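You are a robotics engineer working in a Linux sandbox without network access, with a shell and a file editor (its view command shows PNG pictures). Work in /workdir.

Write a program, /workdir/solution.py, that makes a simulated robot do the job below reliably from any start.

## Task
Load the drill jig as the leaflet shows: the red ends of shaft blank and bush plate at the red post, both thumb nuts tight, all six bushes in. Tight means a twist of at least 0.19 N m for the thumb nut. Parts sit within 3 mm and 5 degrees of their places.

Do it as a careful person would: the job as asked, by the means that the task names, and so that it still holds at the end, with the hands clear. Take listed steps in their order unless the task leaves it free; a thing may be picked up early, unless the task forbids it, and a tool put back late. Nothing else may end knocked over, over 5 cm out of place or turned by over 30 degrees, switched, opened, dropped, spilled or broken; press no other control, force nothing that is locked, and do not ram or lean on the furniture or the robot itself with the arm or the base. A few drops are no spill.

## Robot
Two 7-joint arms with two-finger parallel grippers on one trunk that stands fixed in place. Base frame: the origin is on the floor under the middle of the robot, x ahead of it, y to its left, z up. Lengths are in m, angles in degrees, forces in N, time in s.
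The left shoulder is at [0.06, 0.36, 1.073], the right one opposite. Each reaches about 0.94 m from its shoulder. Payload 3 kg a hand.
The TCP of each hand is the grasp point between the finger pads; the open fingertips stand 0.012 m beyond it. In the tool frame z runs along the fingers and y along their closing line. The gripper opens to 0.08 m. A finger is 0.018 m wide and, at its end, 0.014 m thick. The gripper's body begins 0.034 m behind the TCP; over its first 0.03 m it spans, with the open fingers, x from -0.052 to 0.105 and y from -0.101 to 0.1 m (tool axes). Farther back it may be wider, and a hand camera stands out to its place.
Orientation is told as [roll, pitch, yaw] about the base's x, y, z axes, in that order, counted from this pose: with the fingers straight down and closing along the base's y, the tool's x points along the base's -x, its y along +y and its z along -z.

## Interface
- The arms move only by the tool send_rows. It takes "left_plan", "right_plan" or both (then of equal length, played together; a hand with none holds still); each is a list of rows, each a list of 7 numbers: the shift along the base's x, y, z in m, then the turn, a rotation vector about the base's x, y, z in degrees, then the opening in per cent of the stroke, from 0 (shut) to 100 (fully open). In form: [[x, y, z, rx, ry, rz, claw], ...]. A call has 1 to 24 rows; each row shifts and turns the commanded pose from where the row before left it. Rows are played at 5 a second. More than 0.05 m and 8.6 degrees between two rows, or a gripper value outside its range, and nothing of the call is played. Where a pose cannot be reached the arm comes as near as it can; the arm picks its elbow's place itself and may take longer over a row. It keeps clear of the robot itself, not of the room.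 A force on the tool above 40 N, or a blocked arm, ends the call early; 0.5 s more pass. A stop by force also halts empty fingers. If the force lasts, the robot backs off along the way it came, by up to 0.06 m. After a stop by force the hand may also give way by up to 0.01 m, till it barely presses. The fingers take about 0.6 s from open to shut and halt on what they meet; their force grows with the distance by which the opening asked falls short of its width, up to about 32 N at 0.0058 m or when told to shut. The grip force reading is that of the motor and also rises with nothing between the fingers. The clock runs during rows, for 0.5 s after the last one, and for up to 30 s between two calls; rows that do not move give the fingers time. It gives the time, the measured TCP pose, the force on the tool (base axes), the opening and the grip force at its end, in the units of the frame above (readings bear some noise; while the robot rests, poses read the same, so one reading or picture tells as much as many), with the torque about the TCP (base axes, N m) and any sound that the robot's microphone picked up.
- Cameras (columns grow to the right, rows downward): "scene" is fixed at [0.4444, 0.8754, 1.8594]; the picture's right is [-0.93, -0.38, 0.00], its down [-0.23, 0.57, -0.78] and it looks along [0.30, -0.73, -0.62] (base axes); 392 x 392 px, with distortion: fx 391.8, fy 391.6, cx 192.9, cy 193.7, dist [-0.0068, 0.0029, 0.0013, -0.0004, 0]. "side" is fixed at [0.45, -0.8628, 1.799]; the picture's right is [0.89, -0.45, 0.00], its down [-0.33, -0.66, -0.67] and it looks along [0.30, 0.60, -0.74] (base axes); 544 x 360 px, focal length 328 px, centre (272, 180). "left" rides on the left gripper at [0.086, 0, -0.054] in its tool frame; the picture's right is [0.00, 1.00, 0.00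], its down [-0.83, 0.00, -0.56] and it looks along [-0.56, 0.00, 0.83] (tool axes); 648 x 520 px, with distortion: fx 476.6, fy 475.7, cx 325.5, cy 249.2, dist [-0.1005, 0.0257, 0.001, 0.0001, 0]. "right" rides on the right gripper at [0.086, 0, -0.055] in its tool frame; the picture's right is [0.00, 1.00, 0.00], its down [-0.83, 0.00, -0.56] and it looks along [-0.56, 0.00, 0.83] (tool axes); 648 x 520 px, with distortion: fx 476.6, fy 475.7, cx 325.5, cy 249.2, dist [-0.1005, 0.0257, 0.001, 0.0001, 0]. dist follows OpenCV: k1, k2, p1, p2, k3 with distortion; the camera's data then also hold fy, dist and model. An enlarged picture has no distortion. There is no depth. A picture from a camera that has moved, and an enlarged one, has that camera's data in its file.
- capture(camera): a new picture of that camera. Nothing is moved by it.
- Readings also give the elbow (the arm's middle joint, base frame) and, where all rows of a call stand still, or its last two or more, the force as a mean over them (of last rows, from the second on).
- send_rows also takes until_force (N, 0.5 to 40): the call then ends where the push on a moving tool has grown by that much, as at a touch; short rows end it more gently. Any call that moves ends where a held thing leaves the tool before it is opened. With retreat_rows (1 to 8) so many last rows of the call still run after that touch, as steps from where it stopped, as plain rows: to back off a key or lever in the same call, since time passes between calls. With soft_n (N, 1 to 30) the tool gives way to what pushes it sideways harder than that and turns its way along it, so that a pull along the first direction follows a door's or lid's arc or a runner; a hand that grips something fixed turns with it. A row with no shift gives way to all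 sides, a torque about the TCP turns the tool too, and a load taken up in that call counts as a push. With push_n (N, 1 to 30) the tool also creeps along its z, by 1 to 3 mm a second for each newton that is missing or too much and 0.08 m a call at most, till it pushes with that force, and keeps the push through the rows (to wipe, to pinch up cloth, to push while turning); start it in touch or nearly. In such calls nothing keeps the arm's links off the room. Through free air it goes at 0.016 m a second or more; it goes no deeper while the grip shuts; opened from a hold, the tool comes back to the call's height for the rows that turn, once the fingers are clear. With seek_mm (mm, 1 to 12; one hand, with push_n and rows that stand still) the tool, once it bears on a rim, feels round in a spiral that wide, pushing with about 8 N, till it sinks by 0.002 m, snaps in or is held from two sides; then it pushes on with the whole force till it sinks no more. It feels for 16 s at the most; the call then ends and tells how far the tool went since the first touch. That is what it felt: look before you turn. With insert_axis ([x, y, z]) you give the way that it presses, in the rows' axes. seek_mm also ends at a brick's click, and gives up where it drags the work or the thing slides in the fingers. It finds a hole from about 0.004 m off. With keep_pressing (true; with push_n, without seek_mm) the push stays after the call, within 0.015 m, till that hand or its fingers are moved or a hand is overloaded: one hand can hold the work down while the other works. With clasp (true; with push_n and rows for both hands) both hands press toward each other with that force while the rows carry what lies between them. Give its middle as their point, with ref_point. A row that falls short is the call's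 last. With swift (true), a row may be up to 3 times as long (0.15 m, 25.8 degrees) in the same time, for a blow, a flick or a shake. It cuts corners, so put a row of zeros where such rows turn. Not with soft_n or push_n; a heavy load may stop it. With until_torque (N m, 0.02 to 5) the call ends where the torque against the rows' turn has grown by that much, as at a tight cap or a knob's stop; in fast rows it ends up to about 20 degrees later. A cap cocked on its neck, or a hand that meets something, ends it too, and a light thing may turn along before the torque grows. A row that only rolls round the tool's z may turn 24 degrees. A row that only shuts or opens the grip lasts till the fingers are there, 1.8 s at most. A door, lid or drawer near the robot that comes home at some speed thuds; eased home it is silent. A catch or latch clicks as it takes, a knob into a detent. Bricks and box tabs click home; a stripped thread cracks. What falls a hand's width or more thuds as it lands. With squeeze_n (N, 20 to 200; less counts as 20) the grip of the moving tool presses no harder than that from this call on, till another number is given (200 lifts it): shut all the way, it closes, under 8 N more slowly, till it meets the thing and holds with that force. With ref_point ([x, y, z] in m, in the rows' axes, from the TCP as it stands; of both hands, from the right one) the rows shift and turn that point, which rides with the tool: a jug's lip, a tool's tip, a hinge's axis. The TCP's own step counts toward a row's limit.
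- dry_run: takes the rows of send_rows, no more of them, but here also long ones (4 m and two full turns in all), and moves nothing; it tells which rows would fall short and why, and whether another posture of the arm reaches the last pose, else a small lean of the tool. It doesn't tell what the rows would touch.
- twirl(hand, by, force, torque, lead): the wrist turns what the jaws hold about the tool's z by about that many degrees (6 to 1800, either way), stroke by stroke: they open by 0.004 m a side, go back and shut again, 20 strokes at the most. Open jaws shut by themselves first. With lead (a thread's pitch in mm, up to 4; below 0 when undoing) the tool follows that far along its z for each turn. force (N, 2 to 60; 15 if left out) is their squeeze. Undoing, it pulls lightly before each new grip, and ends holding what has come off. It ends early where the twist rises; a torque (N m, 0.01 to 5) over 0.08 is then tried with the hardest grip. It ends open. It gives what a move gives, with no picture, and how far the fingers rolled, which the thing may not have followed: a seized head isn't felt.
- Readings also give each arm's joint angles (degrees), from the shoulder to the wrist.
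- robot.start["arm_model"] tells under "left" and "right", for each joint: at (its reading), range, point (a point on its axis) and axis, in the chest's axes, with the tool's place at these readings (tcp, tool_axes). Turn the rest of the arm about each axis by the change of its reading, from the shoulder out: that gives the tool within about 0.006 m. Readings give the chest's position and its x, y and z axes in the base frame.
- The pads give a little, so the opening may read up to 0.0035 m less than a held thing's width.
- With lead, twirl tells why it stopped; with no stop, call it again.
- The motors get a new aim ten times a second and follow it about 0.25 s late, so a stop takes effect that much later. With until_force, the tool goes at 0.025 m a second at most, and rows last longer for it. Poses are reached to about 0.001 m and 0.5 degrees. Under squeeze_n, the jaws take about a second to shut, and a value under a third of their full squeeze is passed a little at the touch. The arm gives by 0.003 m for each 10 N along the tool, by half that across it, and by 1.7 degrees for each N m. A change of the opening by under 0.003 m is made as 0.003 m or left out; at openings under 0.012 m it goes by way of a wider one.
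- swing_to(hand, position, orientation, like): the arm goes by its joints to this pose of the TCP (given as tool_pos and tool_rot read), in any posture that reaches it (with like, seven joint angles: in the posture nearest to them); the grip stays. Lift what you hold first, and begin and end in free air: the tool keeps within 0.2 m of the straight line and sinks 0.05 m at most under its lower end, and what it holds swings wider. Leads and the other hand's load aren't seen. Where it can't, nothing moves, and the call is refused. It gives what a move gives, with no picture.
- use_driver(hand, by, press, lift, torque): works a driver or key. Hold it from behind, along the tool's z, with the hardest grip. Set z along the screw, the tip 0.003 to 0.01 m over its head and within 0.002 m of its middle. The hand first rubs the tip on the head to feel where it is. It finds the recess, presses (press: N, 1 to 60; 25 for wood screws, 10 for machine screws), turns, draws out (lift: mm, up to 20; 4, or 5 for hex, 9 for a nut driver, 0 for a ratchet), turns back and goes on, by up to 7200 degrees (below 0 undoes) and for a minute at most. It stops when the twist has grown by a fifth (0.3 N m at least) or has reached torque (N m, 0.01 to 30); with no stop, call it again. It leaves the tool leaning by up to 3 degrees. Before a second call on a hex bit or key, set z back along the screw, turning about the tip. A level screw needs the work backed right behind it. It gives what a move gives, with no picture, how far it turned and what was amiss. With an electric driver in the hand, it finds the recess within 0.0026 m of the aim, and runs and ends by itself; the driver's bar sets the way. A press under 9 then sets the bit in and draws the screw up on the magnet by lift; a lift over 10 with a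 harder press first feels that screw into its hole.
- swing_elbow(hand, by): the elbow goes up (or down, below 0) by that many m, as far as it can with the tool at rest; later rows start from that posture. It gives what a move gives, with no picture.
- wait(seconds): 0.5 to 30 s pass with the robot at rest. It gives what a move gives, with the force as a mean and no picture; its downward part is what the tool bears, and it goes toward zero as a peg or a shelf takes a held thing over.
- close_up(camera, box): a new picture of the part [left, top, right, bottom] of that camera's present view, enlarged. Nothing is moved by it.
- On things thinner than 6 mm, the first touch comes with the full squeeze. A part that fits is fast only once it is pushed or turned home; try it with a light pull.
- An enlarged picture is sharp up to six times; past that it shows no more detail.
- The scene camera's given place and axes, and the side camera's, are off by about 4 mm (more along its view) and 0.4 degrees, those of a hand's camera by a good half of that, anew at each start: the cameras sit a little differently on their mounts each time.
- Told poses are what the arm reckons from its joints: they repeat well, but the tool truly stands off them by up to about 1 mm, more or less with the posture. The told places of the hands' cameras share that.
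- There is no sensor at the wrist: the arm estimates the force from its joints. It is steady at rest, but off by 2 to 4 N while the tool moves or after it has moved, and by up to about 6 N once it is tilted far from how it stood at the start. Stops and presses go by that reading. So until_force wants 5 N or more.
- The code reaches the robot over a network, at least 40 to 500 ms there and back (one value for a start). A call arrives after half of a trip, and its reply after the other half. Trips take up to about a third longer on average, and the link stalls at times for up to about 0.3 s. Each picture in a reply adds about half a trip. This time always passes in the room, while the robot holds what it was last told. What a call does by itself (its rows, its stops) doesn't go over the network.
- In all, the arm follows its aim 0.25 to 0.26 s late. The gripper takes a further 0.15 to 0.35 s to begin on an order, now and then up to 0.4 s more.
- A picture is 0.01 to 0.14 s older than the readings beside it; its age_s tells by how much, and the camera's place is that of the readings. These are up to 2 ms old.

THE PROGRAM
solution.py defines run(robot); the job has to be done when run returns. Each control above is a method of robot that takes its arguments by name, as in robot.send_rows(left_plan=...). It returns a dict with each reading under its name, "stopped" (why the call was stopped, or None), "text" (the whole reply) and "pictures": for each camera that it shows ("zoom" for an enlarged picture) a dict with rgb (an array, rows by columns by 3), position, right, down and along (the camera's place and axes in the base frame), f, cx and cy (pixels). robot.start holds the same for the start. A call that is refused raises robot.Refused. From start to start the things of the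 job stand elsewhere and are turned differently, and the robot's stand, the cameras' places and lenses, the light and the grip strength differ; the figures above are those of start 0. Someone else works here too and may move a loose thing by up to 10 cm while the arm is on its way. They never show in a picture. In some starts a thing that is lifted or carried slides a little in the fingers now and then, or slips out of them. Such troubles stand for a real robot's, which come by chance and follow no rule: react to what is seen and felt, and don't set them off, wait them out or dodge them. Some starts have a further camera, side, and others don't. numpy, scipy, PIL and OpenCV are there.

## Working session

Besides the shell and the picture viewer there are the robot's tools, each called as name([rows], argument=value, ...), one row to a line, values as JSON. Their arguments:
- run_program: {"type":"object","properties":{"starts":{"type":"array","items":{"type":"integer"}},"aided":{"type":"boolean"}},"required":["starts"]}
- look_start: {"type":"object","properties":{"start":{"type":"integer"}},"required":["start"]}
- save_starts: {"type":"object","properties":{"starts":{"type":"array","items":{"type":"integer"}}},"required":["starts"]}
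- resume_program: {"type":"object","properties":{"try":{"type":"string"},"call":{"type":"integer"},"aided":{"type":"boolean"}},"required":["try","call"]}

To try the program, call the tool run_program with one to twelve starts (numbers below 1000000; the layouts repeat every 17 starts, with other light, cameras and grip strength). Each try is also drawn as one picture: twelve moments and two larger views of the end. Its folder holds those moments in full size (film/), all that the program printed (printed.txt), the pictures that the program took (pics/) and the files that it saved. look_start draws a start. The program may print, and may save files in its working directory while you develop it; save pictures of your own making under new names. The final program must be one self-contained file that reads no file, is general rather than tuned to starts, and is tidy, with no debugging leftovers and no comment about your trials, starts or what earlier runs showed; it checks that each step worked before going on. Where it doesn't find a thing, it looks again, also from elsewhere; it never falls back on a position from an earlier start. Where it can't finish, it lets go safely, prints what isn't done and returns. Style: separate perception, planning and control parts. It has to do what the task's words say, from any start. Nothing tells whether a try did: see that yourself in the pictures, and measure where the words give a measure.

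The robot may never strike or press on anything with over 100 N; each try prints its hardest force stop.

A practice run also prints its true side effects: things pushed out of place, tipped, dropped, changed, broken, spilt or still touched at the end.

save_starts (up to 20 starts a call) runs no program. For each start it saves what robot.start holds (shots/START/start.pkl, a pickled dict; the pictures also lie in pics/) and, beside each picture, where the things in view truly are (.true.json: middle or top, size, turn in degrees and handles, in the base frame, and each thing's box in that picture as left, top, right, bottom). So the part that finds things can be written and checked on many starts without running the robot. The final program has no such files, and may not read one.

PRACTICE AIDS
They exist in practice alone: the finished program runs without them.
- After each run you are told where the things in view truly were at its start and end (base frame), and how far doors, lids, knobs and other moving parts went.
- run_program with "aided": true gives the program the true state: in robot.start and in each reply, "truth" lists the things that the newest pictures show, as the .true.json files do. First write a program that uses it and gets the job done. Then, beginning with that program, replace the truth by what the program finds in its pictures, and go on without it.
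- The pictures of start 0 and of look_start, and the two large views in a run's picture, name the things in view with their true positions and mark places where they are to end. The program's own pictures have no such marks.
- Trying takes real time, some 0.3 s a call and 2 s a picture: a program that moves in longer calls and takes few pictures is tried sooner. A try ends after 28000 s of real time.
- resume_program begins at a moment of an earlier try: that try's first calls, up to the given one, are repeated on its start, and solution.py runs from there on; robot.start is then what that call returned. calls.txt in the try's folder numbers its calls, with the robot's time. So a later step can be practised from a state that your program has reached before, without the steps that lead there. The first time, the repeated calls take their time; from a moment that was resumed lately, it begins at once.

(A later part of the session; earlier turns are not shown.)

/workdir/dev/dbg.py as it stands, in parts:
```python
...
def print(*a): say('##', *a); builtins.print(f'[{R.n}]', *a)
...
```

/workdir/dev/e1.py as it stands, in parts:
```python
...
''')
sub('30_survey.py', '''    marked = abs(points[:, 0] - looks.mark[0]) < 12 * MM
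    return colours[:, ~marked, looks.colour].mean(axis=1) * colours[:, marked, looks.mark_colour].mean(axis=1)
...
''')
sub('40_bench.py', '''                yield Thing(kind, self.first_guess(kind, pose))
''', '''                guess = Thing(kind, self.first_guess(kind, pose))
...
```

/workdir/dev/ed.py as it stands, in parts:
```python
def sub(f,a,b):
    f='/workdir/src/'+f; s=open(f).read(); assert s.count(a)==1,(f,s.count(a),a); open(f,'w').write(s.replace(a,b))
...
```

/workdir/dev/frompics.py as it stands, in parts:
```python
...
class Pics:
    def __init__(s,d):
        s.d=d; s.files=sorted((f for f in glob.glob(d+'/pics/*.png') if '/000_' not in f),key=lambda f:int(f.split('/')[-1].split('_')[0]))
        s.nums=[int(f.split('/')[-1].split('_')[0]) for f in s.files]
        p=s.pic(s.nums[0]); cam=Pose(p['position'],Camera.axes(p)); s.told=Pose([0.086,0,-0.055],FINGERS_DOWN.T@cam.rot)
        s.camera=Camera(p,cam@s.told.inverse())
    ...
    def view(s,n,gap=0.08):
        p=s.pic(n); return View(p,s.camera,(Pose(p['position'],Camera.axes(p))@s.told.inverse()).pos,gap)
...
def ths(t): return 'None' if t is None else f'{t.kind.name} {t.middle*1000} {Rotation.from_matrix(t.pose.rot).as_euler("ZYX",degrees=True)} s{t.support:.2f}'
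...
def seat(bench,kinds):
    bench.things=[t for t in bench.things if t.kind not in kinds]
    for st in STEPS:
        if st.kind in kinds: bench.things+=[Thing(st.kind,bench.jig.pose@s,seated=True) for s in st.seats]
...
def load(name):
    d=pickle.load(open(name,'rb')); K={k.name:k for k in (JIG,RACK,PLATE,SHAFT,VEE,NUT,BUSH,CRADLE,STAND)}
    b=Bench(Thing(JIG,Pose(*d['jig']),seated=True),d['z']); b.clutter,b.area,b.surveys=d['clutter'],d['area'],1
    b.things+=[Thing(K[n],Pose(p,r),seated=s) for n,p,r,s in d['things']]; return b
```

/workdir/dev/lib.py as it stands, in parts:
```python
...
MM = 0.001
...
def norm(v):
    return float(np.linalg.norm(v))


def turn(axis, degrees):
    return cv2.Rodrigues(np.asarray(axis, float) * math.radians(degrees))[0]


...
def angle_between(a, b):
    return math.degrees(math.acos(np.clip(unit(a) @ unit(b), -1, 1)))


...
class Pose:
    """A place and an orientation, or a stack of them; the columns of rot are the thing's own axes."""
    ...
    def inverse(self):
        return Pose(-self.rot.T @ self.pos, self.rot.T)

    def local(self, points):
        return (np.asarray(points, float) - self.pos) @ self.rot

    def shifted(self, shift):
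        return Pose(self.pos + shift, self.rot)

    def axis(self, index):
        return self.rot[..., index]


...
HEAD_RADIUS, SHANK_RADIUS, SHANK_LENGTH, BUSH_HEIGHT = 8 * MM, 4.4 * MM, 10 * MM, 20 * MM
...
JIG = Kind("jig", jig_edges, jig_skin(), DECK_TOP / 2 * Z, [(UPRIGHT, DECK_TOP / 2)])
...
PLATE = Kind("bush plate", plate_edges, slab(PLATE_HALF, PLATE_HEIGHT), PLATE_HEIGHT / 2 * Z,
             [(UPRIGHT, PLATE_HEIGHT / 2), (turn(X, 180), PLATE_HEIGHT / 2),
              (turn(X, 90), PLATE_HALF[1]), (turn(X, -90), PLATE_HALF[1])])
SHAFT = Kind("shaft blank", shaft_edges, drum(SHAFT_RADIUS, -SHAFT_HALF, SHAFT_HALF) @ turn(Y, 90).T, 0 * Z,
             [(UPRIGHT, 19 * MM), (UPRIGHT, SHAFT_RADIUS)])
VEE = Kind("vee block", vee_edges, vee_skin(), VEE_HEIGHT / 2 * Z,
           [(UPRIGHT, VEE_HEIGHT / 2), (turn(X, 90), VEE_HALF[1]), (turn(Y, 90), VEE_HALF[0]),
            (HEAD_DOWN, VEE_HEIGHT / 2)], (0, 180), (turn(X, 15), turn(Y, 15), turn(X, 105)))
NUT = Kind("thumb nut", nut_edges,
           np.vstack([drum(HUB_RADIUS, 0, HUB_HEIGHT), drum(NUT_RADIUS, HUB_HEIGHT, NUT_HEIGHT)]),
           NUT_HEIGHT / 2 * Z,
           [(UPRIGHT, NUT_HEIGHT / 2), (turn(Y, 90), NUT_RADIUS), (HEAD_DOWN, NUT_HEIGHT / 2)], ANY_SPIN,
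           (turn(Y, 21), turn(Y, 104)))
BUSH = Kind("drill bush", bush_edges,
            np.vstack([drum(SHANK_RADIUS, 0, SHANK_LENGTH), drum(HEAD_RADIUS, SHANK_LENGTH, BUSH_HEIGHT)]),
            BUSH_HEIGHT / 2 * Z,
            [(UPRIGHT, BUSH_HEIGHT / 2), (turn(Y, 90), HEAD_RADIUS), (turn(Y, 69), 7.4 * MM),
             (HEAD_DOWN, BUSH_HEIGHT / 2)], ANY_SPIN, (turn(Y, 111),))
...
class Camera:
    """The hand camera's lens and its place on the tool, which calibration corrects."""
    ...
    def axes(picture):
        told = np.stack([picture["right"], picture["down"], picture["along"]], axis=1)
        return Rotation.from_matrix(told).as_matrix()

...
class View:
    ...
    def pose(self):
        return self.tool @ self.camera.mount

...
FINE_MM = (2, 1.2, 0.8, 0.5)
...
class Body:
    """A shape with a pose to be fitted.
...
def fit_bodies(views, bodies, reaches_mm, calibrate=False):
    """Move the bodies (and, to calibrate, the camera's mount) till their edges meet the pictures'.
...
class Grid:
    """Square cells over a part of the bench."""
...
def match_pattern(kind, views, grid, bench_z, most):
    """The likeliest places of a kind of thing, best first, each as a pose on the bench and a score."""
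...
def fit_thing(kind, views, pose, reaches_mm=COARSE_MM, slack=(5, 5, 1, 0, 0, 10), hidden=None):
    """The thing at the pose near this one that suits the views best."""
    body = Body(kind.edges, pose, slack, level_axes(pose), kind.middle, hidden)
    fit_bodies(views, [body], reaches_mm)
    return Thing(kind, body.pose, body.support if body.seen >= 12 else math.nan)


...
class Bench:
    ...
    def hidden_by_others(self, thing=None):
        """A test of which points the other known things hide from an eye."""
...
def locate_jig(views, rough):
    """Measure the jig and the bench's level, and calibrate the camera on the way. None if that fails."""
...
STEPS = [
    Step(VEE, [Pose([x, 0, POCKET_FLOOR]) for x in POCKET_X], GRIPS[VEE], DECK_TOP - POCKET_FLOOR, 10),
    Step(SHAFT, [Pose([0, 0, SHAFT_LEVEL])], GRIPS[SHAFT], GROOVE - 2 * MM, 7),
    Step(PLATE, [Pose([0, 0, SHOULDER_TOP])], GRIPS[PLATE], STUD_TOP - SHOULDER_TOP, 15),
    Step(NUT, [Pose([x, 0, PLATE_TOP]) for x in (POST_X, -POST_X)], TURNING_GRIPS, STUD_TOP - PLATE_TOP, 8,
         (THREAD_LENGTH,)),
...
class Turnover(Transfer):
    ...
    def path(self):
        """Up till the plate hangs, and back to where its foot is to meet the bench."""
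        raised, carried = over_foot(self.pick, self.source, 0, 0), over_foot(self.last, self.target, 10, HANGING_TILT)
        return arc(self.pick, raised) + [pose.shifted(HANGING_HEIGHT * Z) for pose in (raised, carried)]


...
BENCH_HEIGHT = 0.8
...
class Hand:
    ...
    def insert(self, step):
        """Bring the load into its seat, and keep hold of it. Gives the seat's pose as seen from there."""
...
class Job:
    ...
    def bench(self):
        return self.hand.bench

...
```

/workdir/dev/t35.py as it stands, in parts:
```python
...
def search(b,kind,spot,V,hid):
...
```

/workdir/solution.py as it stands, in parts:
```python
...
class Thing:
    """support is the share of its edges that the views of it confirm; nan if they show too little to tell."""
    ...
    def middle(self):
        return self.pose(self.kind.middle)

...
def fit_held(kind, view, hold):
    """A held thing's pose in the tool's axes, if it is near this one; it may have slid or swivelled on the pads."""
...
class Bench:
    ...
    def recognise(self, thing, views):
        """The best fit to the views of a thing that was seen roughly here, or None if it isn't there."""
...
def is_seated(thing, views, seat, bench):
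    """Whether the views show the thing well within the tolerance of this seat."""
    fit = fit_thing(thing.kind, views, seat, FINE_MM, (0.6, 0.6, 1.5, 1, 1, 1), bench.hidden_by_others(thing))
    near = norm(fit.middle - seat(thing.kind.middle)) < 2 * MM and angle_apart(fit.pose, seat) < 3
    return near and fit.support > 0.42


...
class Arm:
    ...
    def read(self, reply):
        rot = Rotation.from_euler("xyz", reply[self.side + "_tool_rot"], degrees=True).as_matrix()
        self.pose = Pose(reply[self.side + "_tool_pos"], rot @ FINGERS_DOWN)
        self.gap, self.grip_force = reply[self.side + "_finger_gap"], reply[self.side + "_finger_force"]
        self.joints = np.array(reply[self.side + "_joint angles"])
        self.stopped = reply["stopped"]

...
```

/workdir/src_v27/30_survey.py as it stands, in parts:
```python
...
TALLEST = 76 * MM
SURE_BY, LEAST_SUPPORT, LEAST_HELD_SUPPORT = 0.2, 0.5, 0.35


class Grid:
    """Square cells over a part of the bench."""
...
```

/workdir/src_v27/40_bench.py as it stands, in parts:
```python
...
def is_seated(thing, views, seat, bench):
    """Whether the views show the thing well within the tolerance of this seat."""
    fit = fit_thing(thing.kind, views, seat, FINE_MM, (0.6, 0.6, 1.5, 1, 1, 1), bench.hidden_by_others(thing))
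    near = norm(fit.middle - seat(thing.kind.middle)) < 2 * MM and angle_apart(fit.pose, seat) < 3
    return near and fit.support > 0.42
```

View /workdir/dev/m81c.png

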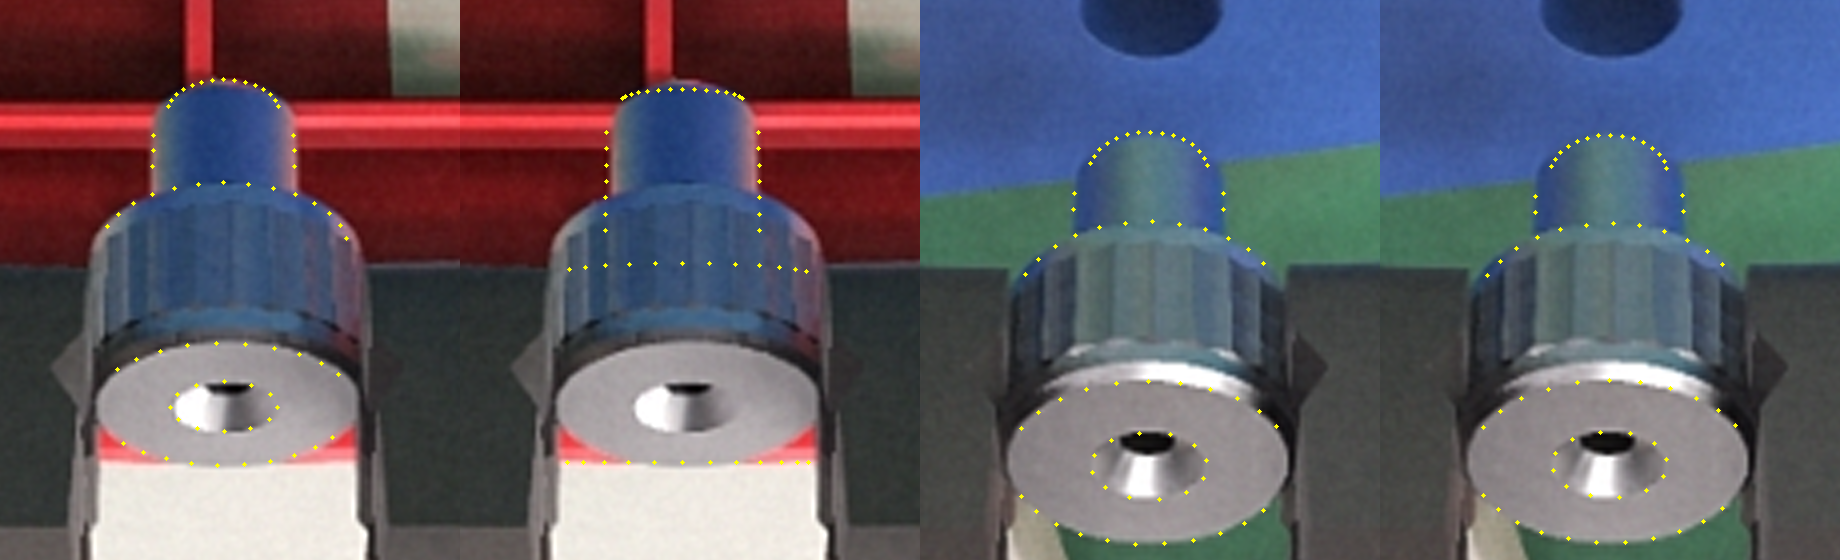

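```bash
cd /workdir; ls -d runs/04[4-7]* | tr '\n' ' '; cat > dev/t82.py <<'E'
import sys; sys.path.insert(0,'dev')
from frompics import *
import itertools
def wide(kind,v,hold):
    tool=v.tool; res=[]
    head=hold((SHANK_LENGTH+BUSH_HEIGHT)/2*Z)
    for swivel,dz in itertools.product((-35,-25,-15,15,25,35),(0,3)):
        start = tool @ Pose(head+dz*MM*Z, turn(Y, swivel)) @ hold.shifted(-head)
        body = Body(kind.edges, start, (1, 0.3, 1.5, 0.3, 3, 0.3), tool.rot, hold.local(6 * MM * Z))
        fit_bodies([v], [body], FINE_MM); res.append((body.support,angle_between(body.pose.axis(2),Z)))
    return max(r for r in res if r[1]>10)
def near(kind,v,hold):
    tool=v.tool; res=[]
    for drop, swivel in ((0, 0), (3, 0), (0, 7), (0, -7), (3, 7), (3, -7), (6, 0)):
        start = (tool @ Pose(0 * Z, turn(Y, swivel)) @ hold).shifted(-drop * MM * Z)
        body = Body(kind.edges, start, (1, 0.3, 1.5, 0.3, 3, 0.3), tool.rot, hold.local(6 * MM * Z))
        fit_bodies([v], [body], FINE_MM); res.append((body.support,angle_between(body.pose.axis(2),Z)))
    return res[0],max(res)
for d in sys.argv[1:]:
  try:
    P=Pics(d)
    grid = Grid((0.3, -0.7), (1.0, 0.2), 3 * MM)
    rough=match_pattern(JIG,[P.view(P.nums[1])],grid,BENCH_HEIGHT,1)
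    views=P.views(P.nums[2],P.nums[14]); bench=locate_jig(views,rough[0][0])
    seat(bench,(VEE,SHAFT,PLATE,NUT))
    seats=[bench.jig.pose@s for s in STEPS[-1].seats]
    held=False; out=[]; outh=[]
    for n,f in list(zip(P.nums,P.files))[40:]:
        p=json.load(open(f[:-3]+'json'))
        c=(Pose(p['position'],Camera.axes(p))@P.told.inverse()).pos if 'right' in f.split('/')[-1] else None
        if c is not None:
            s=min(seats,key=lambda s:norm((s.pos-c)[:2])); held=False
            if norm((s.pos-c)[:2])<0.012 and 0.035<c[2]-s.pos[2]<0.06 and n>300:
                v=P.view(n,0.0145); hold=v.tool.inverse()@s.shifted((SHANK_LENGTH+15*MM)*Z); held=True
                a,b=near(BUSH,v,hold); w=wide(BUSH,v,hold)
                outh.append('%d t%.0f: %.2f/%.2f(%.0f) w%.2f(%.0f)'%(n,angle_between(v.tool.axis(2),-Z),a[0],b[0],b[1],w[0],w[1]))
        elif held:
            held=False; v=P.view(n,0.024)
            fit=fit_thing(BUSH,[v],s,FINE_MM,(0.6,0.6,1.5,1,1,1),bench.hidden_by_others())
            out.append('%d:%.2f'%(n,fit.support))
    print(d,'SEAT',' '.join(out)); print('    HELD',' | '.join(outh),flush=True)
  except Exception as e: print(d,'ERR',repr(e))
E
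export OMP_NUM_THREADS=1 OPENBLAS_NUM_THREADS=1; python3 dev/t82.py runs/047_start8[0-4] > /tmp/a.txt & python3 dev/t82.py runs/047_start8[5-9] > /tmp/b.txt; wait; cat /tmp/a.txt /tmp/b.txt
```

```text
runs/044_start74 runs/045_start74 runs/046_start74 runs/047_start80 runs/047_start81 runs/047_start82 runs/047_start83 runs/047_start84 runs/047_start85 runs/047_start86 runs/047_start87 runs/047_start88 runs/047_start89 runs/047_start80 SEAT 524:0.98 549:0.19 656:0.92 698:1.00 721:1.00 743:0.98 765:1.00
    HELD 514 t6: 0.86/0.94(1) w0.38(34) | 539 t1: 0.93/0.93(1) w0.69(12) | 650 t30: 0.81/0.95(1) w0.85(11) | 688 t0: 0.90/0.91(0) w0.45(26) | 711 t6: 0.89/0.90(0) w0.62(11) | 734 t0: 0.83/0.85(0) w0.44(35) | 756 t0: 0.86/0.86(0) w0.48(25)
runs/047_start81 SEAT 416:0.58 441:1.00 464:1.00 506:0.98 561:1.00 584:1.00
    HELD 406 t30: 0.68/0.68(3) w0.87(22) | 430 t6: 0.93/0.95(0) w0.50(12) | 455 t0: 0.85/0.86(1) w0.48(14) | 497 t1: 0.83/0.85(0) w0.52(11) | 552 t6: 0.65/0.78(1) w0.50(14) | 575 t0: 0.82/0.83(0) w0.57(15)
runs/047_start82 SEAT 323:nan 536:0.91 598:0.73 622:1.00 642:0.94 664:0.95 687:1.00
    HELD 309 t2: 0.12/0.24(9) w0.30(35) | 319 t2: 0.02/0.08(3) w0.12(34) | 527 t38: 0.93/0.95(7) w0.93(15) | 589 t30: 0.98/0.98(4) w0.81(14) | 612 t1: 0.88/0.88(1) w0.48(14) | 633 t0: 0.70/0.73(1) w0.59(36) | 655 t0: 0.86/0.89(0) w0.48(36) | 678 t0: 0.93/0.94(0) w0.65(15)
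runs/047_start83 SEAT 565:0.89 589:1.00 611:1.00 669:0.97 692:0.96 715:1.00
    HELD 556 t30: 0.78/0.81(5) w0.75(11) | 580 t6: 0.94/0.95(0) w0.45(12) | 603 t0: 0.89/0.91(1) w0.44(13) | 660 t38: 0.51/0.76(7) w0.56(26) | 684 t6: 0.84/0.86(0) w0.50(37) | 706 t0: 0.77/0.78(1) w0.44(14)
runs/047_start84 SEAT 432:1.00 451:0.94 476:0.98 498:1.00 522:1.00 541:1.00
    HELD 423 t0: 0.86/0.88(0) w0.55(26) | 446 t12: 0.88/0.88(1) w0.63(22) | 466 t45: 0.91/0.95(5) w0.93(14) | 489 t0: 0.92/0.95(0) w0.49(12) | 513 t0: 0.92/0.94(0) w0.51(13) | 532 t12: 0.95/0.97(1) w0.72(11)
runs/047_start85 SEAT 510:0.95 533:1.00 555:0.99 578:1.00 609:0.95 633:1.00
    HELD 505 t38: 0.95/0.98(7) w0.90(15) | 524 t0: 0.91/0.91(0) w0.47(36) | 545 t6: 0.94/0.96(0) w0.46(25) | 569 t0: 0.92/0.94(0) w0.56(35) | 599 t6: 0.90/0.92(0) w0.57(13) | 623 t0: 0.91/0.94(0) w0.51(35)
runs/047_start86 SEAT 320:nan 461:0.82 484:1.00 506:0.97 531:1.00 553:0.99 572:0.88
    HELD 308 t0: 0.22/0.26(3) w0.38(31) | 318 t2: 0.05/0.16(3) w0.18(15) | 452 t38: 0.78/0.78(4) w0.68(10) | 478 t11: 0.92/0.92(0) w0.60(14) | 500 t12: 0.93/0.93(0) w0.68(13) | 521 t0: 0.98/0.98(1) w0.41(35) | 545 t1: 0.83/0.84(1) w0.42(13) | 566 t7: 0.91/0.91(0) w0.43(35)
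runs/047_start87 SEAT 413:0.92 431:0.82 451:0.81 475:1.00 499:0.91 521:1.00
    HELD 404 t0: 0.88/0.96(8) w0.55(19) | 424 t0: 0.83/0.83(9) w0.50(35) | 446 t6: 0.91/0.91(0) w0.57(35) | 465 t0: 0.81/0.83(1) w0.49(15) | 490 t0: 0.92/0.92(1) w0.53(11) | 512 t0: 0.86/0.88(0) w0.47(26)
runs/047_start88 SEAT 344:nan 581:0.79 605:0.86 696:0.68 719:1.00 743:0.97 761:1.00
    HELD 315 t1: 0.16/0.20(6) w0.22(25) | 331 t0: 0.12/0.22(8) w0.29(35) | 340 t1: 0.02/0.10(1) w0.13(15) | 571 t30: 0.74/0.87(3) w0.69(13) | 595 t30: 0.98/0.98(3) w0.60(20) | 686 t30: 0.89/0.96(4) w0.68(12) | 710 t6: 0.49/0.89(8) w0.38(24) | 735 t6: 0.74/0.79(1) w0.54(14) | 754 t0: 0.83/0.83(1) w0.43(13)
runs/047_start89 SEAT 439:0.88 520:0.93 545:0.99 570:0.96 593:0.94 720:0.92
    HELD 429 t30: 0.83/0.83(0) w0.74(11) | 511 t30: 0.88/0.95(3) w0.68(21) | 536 t0: 0.90/0.91(7) w0.63(17) | 560 t22: 0.92/0.94(2) w0.73(33) | 584 t0: 0.85/0.87(4) w0.63(13) | 711 t38: 0.90/0.97(7) w0.85(15)
```

```bash
cd /workdir; grep -n "^LOOKS" -A14 src/30_survey.py; cat dev/dbg.py | head -60; python3 - <<'E'
import sys; sys.path.insert(0,'dev')
from ed import *
sub('30_survey.py','''    for drop, swivel in ((0, 0), (3, 0), (0, 7), (0, -7), (3, 7), (3, -7), (6, 0)):
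        start = (tool @ Pose(0 * Z, turn(Y, swivel)) @ hold).shifted(-drop * MM * Z)
        body = Body(''','''    starts = [(tool @ Pose(0 * Z, turn(Y, swivel)) @ hold).shifted(-drop * MM * Z)
              for drop, swivel in ((0, 0), (3, 0), (0, 7), (0, -7), (3, 7), (3, -7), (6, 0))]
    if kind is BUSH:
        head = hold((SHANK_LENGTH + BUSH_HEIGHT) / 2 * Z)
        starts += [tool @ Pose(head + outward * MM * Z, turn(Y, swivel)) @ hold.shifted(-head)
                   for outward, swivel in product((0, 3), WIDE_SWIVELS)]
    for start in starts:
        body = Body(''')
sub('30_survey.py','''SURE_BY, LEAST_SUPPORT, LEAST_HELD_SUPPORT = 0.2, 0.5, 0.35
''','''SURE_BY, LEAST_SUPPORT, LEAST_HELD_SUPPORT = 0.2, 0.5, 0.35
# The pads touch a bush's round head along short lines, so it can swivel much farther than the other things.
WIDE_SWIVELS = 15, -15, 25, -25, 35, -35
''')
sub('40_bench.py','''    """Whether the views show the thing well within the tolerance of this seat."""
''','''    """Whether the views show the thing well within the tolerance of this seat.

    A toppled bush has much the outline of a seated one, above all in a single view, so it has to fit better.
    """
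    least_support = (0.62 if len(views) > 1 else 0.8) if thing.kind is BUSH else 0.42
''')
sub('40_bench.py','return near and fit.support > 0.42','return near and fit.support > least_support')
E
python3 build.py && python3 dev/lint.py; diff dev/plain_v27.py solution.py; cp solution.py dev/plain_v28.py; ls dev/dbg*
```

```text
145:LOOKS = {
146-    VEE: Looks(DARK, DARK, VEE.middle, 11 * MM, 0.5, 0.65),
147-    NUT: Looks(BRASS, BRASS, NUT.middle, 6 * MM, 0.25, 0.6),
148-    BUSH: Looks(PLAIN, BRIGHT, BUSH.middle, 5 * MM, 0.4, 0.63),
149-    SHAFT: Looks(PLAIN, RED, 110 * MM * X, 4 * MM, 0.3, 0.42),
150-    PLATE: Looks(BLUE, RED, PLATE.middle + 104 * MM * X, 6 * MM, 0.3, 0.49),
151-}
152-
153-
154-def few_points(kind, count=80):
155-    return np.random.default_rng(0).choice(kind.skin, count)
156-
157-
158-def colour_share(kind, poses, views):
159-    """For each of a stack of poses, how much of the thing the views would show in its own colours.
import pickle, time, traceback, functools
np.set_printoptions(precision=1, suppress=True, linewidth=170)
class Rec:
    def __init__(s, robot, save=True):
        s._r = robot; s.Refused = robot.Refused; s.start = robot.start; s.n = 0; s.npic = 0; s.t = 0; s.truth = {}; s.now = []; s.last = robot.start
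        s._f = open('rec.pkl', 'wb') if save else None
        s.out = open('trace.txt', 'w') if save else None
        s._dump('start', {}, robot.start)
    def _dump(s, name, kw, d):
        e = dict(d)
        if e.get('pictures'): e['pictures'] = {k: {a: b for a, b in p.items() if a != 'rgb'} for k, p in e['pictures'].items()}
        if s._f: pickle.dump((name, kw, e), s._f); s._f.flush()
        if d.get('truth'): s.now = d['truth']
        if 't' in d: s.t = d['t']; s.last = d
    def __getattr__(s, name):
        f = getattr(s._r, name)
        def g(**kw):
            s.n += 1
            d = f(**kw); s._dump(name, kw, d)
            if d.get('pictures'): s.npic += 1
            if name in ('twirl',) or d.get('stopped') or kw.get('seek_mm') or 'sound' in d.get('text', '').lower() or 'heard' in d.get('text', '').lower():
                lines = [l for l in d['text'].split('\n') if l and not l.startswith(('left_', 'right_', 't:', 'chest', 'right joints', 'truth'))]
                say(name, {k: v for k, v in kw.items() if 'plan' not in k}, ' | '.join(lines).replace('the commanded pose now lies on the row\'s line, as far along as the tool got','').replace('the commanded pose is now the measured one','').replace('the force on the tool changed by as much as was asked','FORCE').replace('(right hand)','')[:200], 'z %.1f' % (d['right_tool_pos'][2] * 1000) if 'right_tool_pos' in d else '')
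            return d
        return g
R = None
import builtins
def say(*a): builtins.print(f'[{R.n} p{R.npic} {R.t:.0f}s]', *a, flush=True, file=R.out)
def print(*a): say('##', *a); builtins.print(f'[{R.n}]', *a)
def ps(p): return f'{p.pos*1000} {Rotation.from_matrix(p.rot).as_euler("ZYX", degrees=True)}'
import warnings; warnings.filterwarnings('ignore', message='Gimbal')
def ts(p): return f'{p.pos*1000} {hand_angles(p.rot)}'
def vs_truth(th):
    c = [t for t in getattr(R, 'now', []) if t['name'] == th.kind.name and 'centre' in t]
    if not c: return ''
    t = min(c, key=lambda t: norm(t['centre'] - th.middle))
    return f'err {(th.middle - t["centre"])*1000} tilt {t["tilt"]} yaw {t["yaw"]}'
def th_s(th): return 'None' if th is None else f'{th.kind.name} {th.middle*1000} up {th.pose.rot[2,2]:.2f} s{th.support:.2f} {vs_truth(th)}'
def tr_s(t):
    if t is None: return 'NONE'
    if isinstance(t, Slide): return f'SLIDE {ts(t.pick)} way {t.way}'
    if isinstance(t, Turnover): return f'TURNOVER c{t.cost:.1f} pick {ts(t.pick)} last {ts(t.last)} target {ps(t.target)}'
    return 'c%.1f g%.1f sw%.0f firm %d seat %s room%.0f sh%.0f pick %s place %s tool %s' % (t.cost, t.grip.cost,t.grip.sweep*1000,  t.grip.firm, t.seat and round(t.seat.pos[0]*1000), t.room*1000, t.short*1000, np.round(hand_angles(t.pick.rot)), np.round(hand_angles((t.target@t.grip.tool).rot)), np.round(t.grip.tool.pos*1000, 1)[::2])
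def trace(owner, name, after):
    f = owner[name] if isinstance(owner, dict) else getattr(owner, name)
    def g(*a, **k):
        t0 = time.process_time(); r = f(*a, **k); dt = time.process_time() - t0
        try:
            m = after(r, *a, **k)
            if m: say(name, m, f'({dt:.0f}s)' if dt > 3 else '')
        except Exception: traceback.print_exc()
        return r
    if isinstance(owner, dict): owner[name] = g
    else: setattr(owner, name, g)
G = globals()
trace(G, 'locate_jig', lambda r, views, rough: r and ps(r.jig.pose) + f' mount {(views[0].camera.mount.pos-views[0].camera.told.pos)*1000}')
trace(Bench, 'recognise', lambda r, s, th, views: f'{th.kind.name} guess {th.mark*1000} -> {th_s(r)}' + (f' col {colour_share(r.kind, r.pose[None], views)[0]:.2f}' if r else ' ' + vs_truth(th)))
trace(Bench, 'remap', lambda r, s, views: f'{len(views)} views')
trace(Bench, 'correction', lambda r, s, *a: f'{(r(s.jig.pose.pos)-s.jig.pose.pos)*1000} yaw {heading(r.axis(0)):.2f}')
_ft = fit_thing
undefined []
unused []
long []
599a600,601
> # The pads touch a bush's round head along short lines, so it can swivel much farther than the other things.
> WIDE_SWIVELS = 15, -15, 25, -25, 35, -35
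833,834c835,841
<     for drop, swivel in ((0, 0), (3, 0), (0, 7), (0, -7), (3, 7), (3, -7), (6, 0)):
<         start = (tool @ Pose(0 * Z, turn(Y, swivel)) @ hold).shifted(-drop * MM * Z)
---
>     starts = [(tool @ Pose(0 * Z, turn(Y, swivel)) @ hold).shifted(-drop * MM * Z)
>               for drop, swivel in ((0, 0), (3, 0), (0, 7), (0, -7), (3, 7), (3, -7), (6, 0))]
>     if kind is BUSH:
>         head = hold((SHANK_LENGTH + BUSH_HEIGHT) / 2 * Z)
>         starts += [tool @ Pose(head + outward * MM * Z, turn(Y, swivel)) @ hold.shifted(-head)
>                    for outward, swivel in product((0, 3), WIDE_SWIVELS)]
>     for start in starts:
1081c1088,1092
<     """Whether the views show the thing well within the tolerance of this seat."""
---
>     """Whether the views show the thing well within the tolerance of this seat.
> 
>     A toppled bush has much the outline of a seated one, above all in a single view, so it has to fit better.
>     """
>     least_support = (0.62 if len(views) > 1 else 0.8) if thing.kind is BUSH else 0.42
1084c1095
<     return near and fit.support > 0.42
---
>     return near and fit.support > least_support
dev/dbg.py
```

```bash
cd /workdir; sed -n 60,140p dev/dbg.py; cat build.py; cat > dev/noswivel.py <<'E'
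WIDE_SWIVELS = ()
E
python3 build.py dev/dbg.py dev/noswivel.py; tail -5 solution.py
```

```text
_ft = fit_thing
def fit_thing(kind, views, pose, *a, **k):
    r = _ft(kind, views, pose, *a, **k)
    if tuple(k.get('slack', ())) == (3, 3, 0.4, 0, 0, 4): say('again', len(views), th_s(r))
    return r
_co = Job.carry_out
def co(s, step, thing, t): say('PLAN', th_s(thing) + ' :: ' + tr_s(t)); return _co(s, step, thing, t)
Job.carry_out = co
trace(Hand, 'take', lambda r, s, *a: f'gap {s.load.gap*1000:.1f} hold {ps(s.load.hold)} joints {s.arm.joints}')
trace(G, 'fit_held', lambda r, kind, view, hold: r and f'{kind.name} moved {(r(kind.middle)-hold(kind.middle))*1000} {turn_vector(r.rot@hold.rot.T)} {vs_truth(Thing(kind, view.tool@r))}' or 'none')
trace(Hand, 'insert', lambda r, s, *a: f'off goal {((s.arm.pose@s.load.hold).pos-r.pos)*1000} F {np.array(R.last["right_contact_force"])}')
trace(Hand, 'set_down', lambda r, s, target: ps(target))
trace(Hand, 'screw_down', lambda r, *a: str(r))
trace(Arm, 'twist', lambda r, s, *a, **k: f'{a} z {s.pose.pos[2]*1000:.1f} gap {s.gap*1000:.1f}')
trace(G, 'is_seated', lambda r, th, views, seat, *a: f'{r} {vs_truth(Thing(th.kind, seat))}')
_la = Job.look_for
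def la(s, kind, views):
    if R.out:
        b = s.bench; c = s.hand.camera
        pickle.dump(dict(jig=(b.jig.pose.pos, b.jig.pose.rot), z=b.z, clutter=b.clutter, area=b.area, things=[(t.kind.name, t.pose.pos, t.pose.rot, t.seated) for t in b.things if t is not b.jig], mount=(c.mount.pos, c.mount.rot)), open(f'st_{R.n}.pkl', 'wb')) if b.surveys else None
    return _la(s, kind, views)
Job.look_for = la
def run(robot, save=True):
    global R, JOB
    R = Rec(robot, save)
    try:
        JOB = Job(R); JOB.run()
    except Exception:
        if not save: raise
        say(traceback.format_exc()); builtins.print('CRASH', traceback.format_exc()[-300:])
    say('end, cpu %.0f' % time.process_time())
import glob,sys
parts=[open(f).read().strip('\n') for f in sorted(glob.glob('/workdir/src/[0-9]*.py'))]
s='\n\n\n'.join(parts)+'\n'
open('/workdir/dev/lib.py','w').write(s)
for f in sys.argv[1:]: s+='\n\n'+open(f).read()
open('/workdir/solution.py','w').write(s)
compile(s,'solution.py','exec')
        say(traceback.format_exc()); builtins.print('CRASH', traceback.format_exc()[-300:])
    say('end, cpu %.0f' % time.process_time())


WIDE_SWIVELS = ()
```

run_program(starts=[81], aided=true)

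```text
start 81: the program ran to its end; ended at 1887 s after 624 calls; force stops 0; side effects: none; picture: runs/048_start81/film.png
truly, at the start (base frame, m): vee block middle [0.676, -0.546, 0.815], turned -93.0 degrees; vee block middle [0.634, -0.487, 0.815], turned -29.0 degrees; shaft blank middle [0.474, -0.28, 0.819], turned 90.0 degrees; bush plate middle [0.543, -0.3, 0.806], turned -96.0 degrees; drill bush middle [0.659, 0.06, 0.81], turned 104.0 degrees; drill bush middle [0.568, -0.015, 0.81], turned 115.0 degrees; drill bush middle [0.589, -0.112, 0.81], turned -16.0 degrees; drill bush middle [0.661, -0.031, 0.81], turned 145.0 degrees; drill bush middle [0.692, -0.103, 0.81], turned 17.0 degrees; drill bush middle [0.64, -0.077, 0.807], turned -155.0 degrees; thumb nut middle [0.475, -0.005, 0.807], turned -113.0 degrees; thumb nut middle [0.515, -0.538, 0.807], turned 138.0 degrees; green plug middle [0.463, 0.071, 0.806], turned 180.0 degrees; red plug middle [0.494, 0.076, 0.806], turned 0.0 degrees; blue plug middle [0.521, 0.071, 0.806], turned 180.0 degrees; yellow plug middle [0.55, 0.076, 0.806], turned 180.0 degrees
truly, at the end (base frame, m): vee block middle [0.622, -0.218, 0.825], turned -90.0 degrees; vee block middle [0.622, -0.334, 0.825], turned -90.0 degrees; shaft blank middle [0.622, -0.279, 0.838], turned -90.0 degrees; bush plate middle [0.622, -0.281, 0.849], turned -90.0 degrees; drill bush middle [0.622, -0.352, 0.855], turned 155.0 degrees; drill bush middle [0.622, -0.26, 0.855], turned -45.0 degrees; drill bush middle [0.622, -0.314, 0.855], turned -104.0 degrees; drill bush middle [0.622, -0.232, 0.855], turned -146.0 degrees; drill bush middle [0.622, -0.286, 0.855], turned -75.0 degrees; drill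 bush middle [0.622, -0.206, 0.855], turned -171.0 degrees; thumb nut middle [0.622, -0.146, 0.862], turned -137.0 degrees; thumb nut middle [0.622, -0.414, 0.862], turned 78.0 degrees; idle roller middle [0.771, -0.46, 0.85], turned to 0.0 degrees (shut 0.0, open 360.0); power key of the roller stand middle [0.742, -0.46, 0.821], slid to -0.0 (shut 0.0, open 0.002); driven roller middle [0.798, -0.46, 0.85], turned to 0.0 degrees (shut 0.0, open 360.0); reject crate middle [0.82, -0.14, 0.837], turned -90.0 degrees
truly, parts that move: idle roller turns from 0 (shut) to 360 (open) degrees: 0 at the start, 0 to 0 on the way, 0 at the end; power key of the roller stand slides from 0 (shut) to 2 (open) mm: -0 at the start, -0 to -0 on the way, -0 at the end; driven roller turns from 0 (shut) to 360 (open) degrees: 0 at the start, 0 to 0 on the way, 0 at the end; right bench drawer slides from 0 (shut) to 340 (open) mm: 0 at the start, 0 to 0 on the way, 0 at the end
[202] Setback: the bush plate slipped out of the fingers.
[624] The jig is loaded.
```

```bash
cd /workdir; cp dev/plain_v28.py solution.py; grep -n "fit_held\|is_seated\|##\|end, cpu" runs/048_start81/trace.txt | cut -c1-220; ls -l --time-style=full-iso runs/048_start81 runs/047_start8*/printed.txt runs/047_start80/solution.py | cut -c25-; uptime
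```

```text
28:[131 p58 533s] fit_held vee block moved [-0.2 -0.   0.2] [ 0.2 -0.3  0.1] err [0.7 0.1 0. ] tilt 0 yaw -90.0 
33:[141 p59 555s] is_seated True err [ 0.7 -0.1  0.6] tilt 0 yaw -90.0 
37:[156 p62 585s] fit_held vee block moved [-0.1  0.   0.1] [-0.  -0.6  0.1] err [0.3 1.2 1.2] tilt 0 yaw -90.0 
40:[165 p63 600s] is_seated True err [0.7 0.7 0.5] tilt 0 yaw -90.0 
44:[179 p66 629s] fit_held shaft blank moved [ 0.  -0.   0.1] [-0. -0. -0.] err [ 0.6 -0.3  1.4] tilt 0 yaw -90.0 
49:[189 p67 648s] is_seated True err [ 0.8 -0.1  0.8] tilt 0 yaw -90.0 
53:[202 p69 673s] ## Setback: the bush plate slipped out of the fingers.
60:[246 p85 776s] fit_held bush plate moved [-0.1 -0.   0.2] [ 0.  -0.2 -0. ] err [0.9 0.7 0.6] tilt 0 yaw -90.0 
65:[256 p86 796s] is_seated True err [0.8 1.3 0.7] tilt 0 yaw -90.0 
69:[270 p89 821s] fit_held thumb nut moved [ 1.  -0.  -0.4] [0.  1.4 0. ] err [-0.2  1.2  0.9] tilt 2 yaw 110.0 
85:[338 p90 1108s] is_seated True err [0.  0.1 0.9] tilt 0 yaw 78.0 
89:[351 p93 1132s] fit_held thumb nut moved [-0.2 -0.   0. ] [-0.  -0.3 -0. ] err [-1.8 -0.3  1.6] tilt 0 yaw -113.0 
108:[443 p94 1481s] is_seated True err [-0.1  0.2  0.8] tilt 0 yaw -137.0 
117:[477 p101 1582s] fit_held drill bush moved [ 0.8 -0.1  0. ] [ 0.1  1.4 -0.1] err [ 1.1  0.1 -0. ] tilt 1 yaw -171.0 
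120:[486 p102 1597s] is_seated True err [0.2 0.8 0.8] tilt 0 yaw -171.0 
124:[497 p105 1620s] fit_held drill bush moved [ 0.7 -0.1 -0.4] [ 0.  -0.9  0. ] err [ 0.4 -0.6  1.7] tilt 0 yaw -146.0 
128:[506 p106 1634s] is_seated True err [ 0.7 -0.1  0.7] tilt 0 yaw -146.0 
132:[522 p109 1665s] fit_held drill bush moved [ 1.  -0.  -0.3] [ 0.1 -0.3 -0. ] err [0.4 1.3 1.1] tilt 0 yaw -45.0 
135:[531 p110 1680s] is_seated True err [0.4 1.5 1. ] tilt 0 yaw -45.0 
139:[545 p113 1712s] fit_held drill bush moved [-1.8  0.   0.1] [ 0.  -7.6  0. ] err [0.5 0.5 1. ] tilt 2 yaw -116.0 
144:[552 p114 1731s] is_seated True err [-0.2  1.1  1.5] tilt 0 yaw -104.0 
153:[584 p121 1803s] fit_held drill bush moved [0.3 0.  0.3] [-0.1 -0.9 -0. ] err [-0.  -0.2  0.9] tilt 1 yaw 155.0 
156:[593 p122 1818s] is_seated True err [-0.1 -0.4  0.7] tilt 0 yaw 155.0 
161:[614 p127 1868s] fit_held drill bush moved [-0.5 -0.  -0.4] [ 0.  -6.4  0. ] err [ 0.7 -0.3  0.5] tilt 7 yaw -75.0 
164:[623 p128 1884s] is_seated True err [0.4 0.1 0.6] tilt 0 yaw -75.0 
165:[624 p128 1886s] ## The jig is loaded.
166:[624 p128 1886s] end, cpu 430
     71 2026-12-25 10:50:29.025038659 +0000 runs/047_start80/printed.txt
 107630 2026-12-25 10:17:07.842029233 +0000 runs/047_start80/solution.py
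     19 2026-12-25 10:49:18.037036065 +0000 runs/047_start81/printed.txt
     63 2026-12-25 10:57:28.053053974 +0000 runs/047_start82/printed.txt
    167 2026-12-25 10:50:39.409039039 +0000 runs/047_start83/printed.txt
     19 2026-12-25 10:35:07.449004976 +0000 runs/047_start84/printed.txt
    174 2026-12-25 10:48:10.585155985 +0000 runs/047_start85/printed.txt
     70 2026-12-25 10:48:56.885035292 +0000 runs/047_start86/printed.txt
     62 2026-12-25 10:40:00.829015699 +0000 runs/047_start87/printed.txt
    166 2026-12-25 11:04:31.543434936 +0000 runs/047_start88/printed.txt
     72 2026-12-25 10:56:31.299325410 +0000 runs/047_start89/printed.txt



   13710 1970-01-01 00:00:00.000000000 +0000 calls.txt
    4096 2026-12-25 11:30:58.913127470 +0000 film
 1299085 1970-01-01 00:00:00.000000000 +0000 film.png
   12288 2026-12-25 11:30:23.627498274 +0000 pics
      83 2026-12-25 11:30:24.469126211 +0000 printed.txt
 2579138 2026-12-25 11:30:24.465126211 +0000 rec.pkl
  114247 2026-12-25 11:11:12.032064635 +0000 solution.py
  617701 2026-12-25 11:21:27.991467291 +0000 st_234.pkl
   18281 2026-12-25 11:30:24.469126211 +0000 trace.txt
 11:31:10 up 22:06,  0 users,  load average: 0.16, 0.22, 0.67
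```

```bash
cd /workdir; cat runs/0[34]*/trace.txt | grep "recognise drill bush" | grep "up 1.00" | python3 -c "
import sys,re,numpy as np
a=[];b=[]
for l in sys.stdin:
    m=re.search(r'-> drill bush \[(.*?)\] up 1.00 s([\d.]+)',l)
    if m: (b if float(m.group(1).split()[2])>848 else a).append(float(m.group(2)))
print(len(a),np.percentile(a,[0,1,5,25,50])); print('on the plate',sorted(b))"
cat > dev/t83.py <<'E'
exec(open('dev/t81.py').read().split("for n in (416")[0])
th=Thing(BUSH,seats[0])
for n in (416,441,464,506,561,584):
    v=P.view(n,0.024); s=min(seats,key=lambda s:norm((s.pos-v.tool.pos)[:2])); print(n,is_seated(th,[v],s,bench))
for n in (406,430,552):
    v=P.view(n,0.0145); s=min(seats,key=lambda s:norm((s.pos-v.tool.pos)[:2]))
    hold=v.tool.inverse()@s.shifted((SHANK_LENGTH+15*MM)*Z); r=fit_held(BUSH,v,hold); print(n,angle_between((v.tool@r).axis(2),Z))
vs=[P.view(389),P.view(391)]
lying=bench.recognise(Thing(BUSH,Pose(vs[0].pose.pos+vs[0].pose.axis(2)*(vs[0].pose.pos[2]-bench.z-0.008)/-vs[0].pose.axis(2)[2]-BUSH.middle)),vs); print(ths(lying))
best=0
for dx in range(-8,9,2):
  for dy in range(-8,9,2):
    s=Pose([lying.middle[0]+dx*MM,lying.middle[1]+dy*MM,bench.z-SHANK_LENGTH])
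    best=max(best,fit_thing(BUSH,vs,s,FINE_MM,(0.6,0.6,1.5,1,1,1)).support)
print('best false two-view support',best)
E
python3 dev/t83.py; cmp solution.py dev/plain_v28.py
```

```text
49 [0.81   0.8148 0.83   0.89   0.93  ]
on the plate []
[1, 5, 8, 10, 13, 16, 18, 21, 25, 27, 30, 32, 35, 37, 40, 43, 45, 48, 51, 54]
0.9938324689865112
[ 0.6 -0.3  0.8] 11.525673627853394
416 False
441 True
464 True
506 True
561 True
584 True
406 22.497631767171452
430 0.26192758696734186
552 1.0785237582108305
drill bush [ 530.4 -151.5  809.3] [136.  69.  -0.] s0.91
best false two-view support 0.4107142857142857
```

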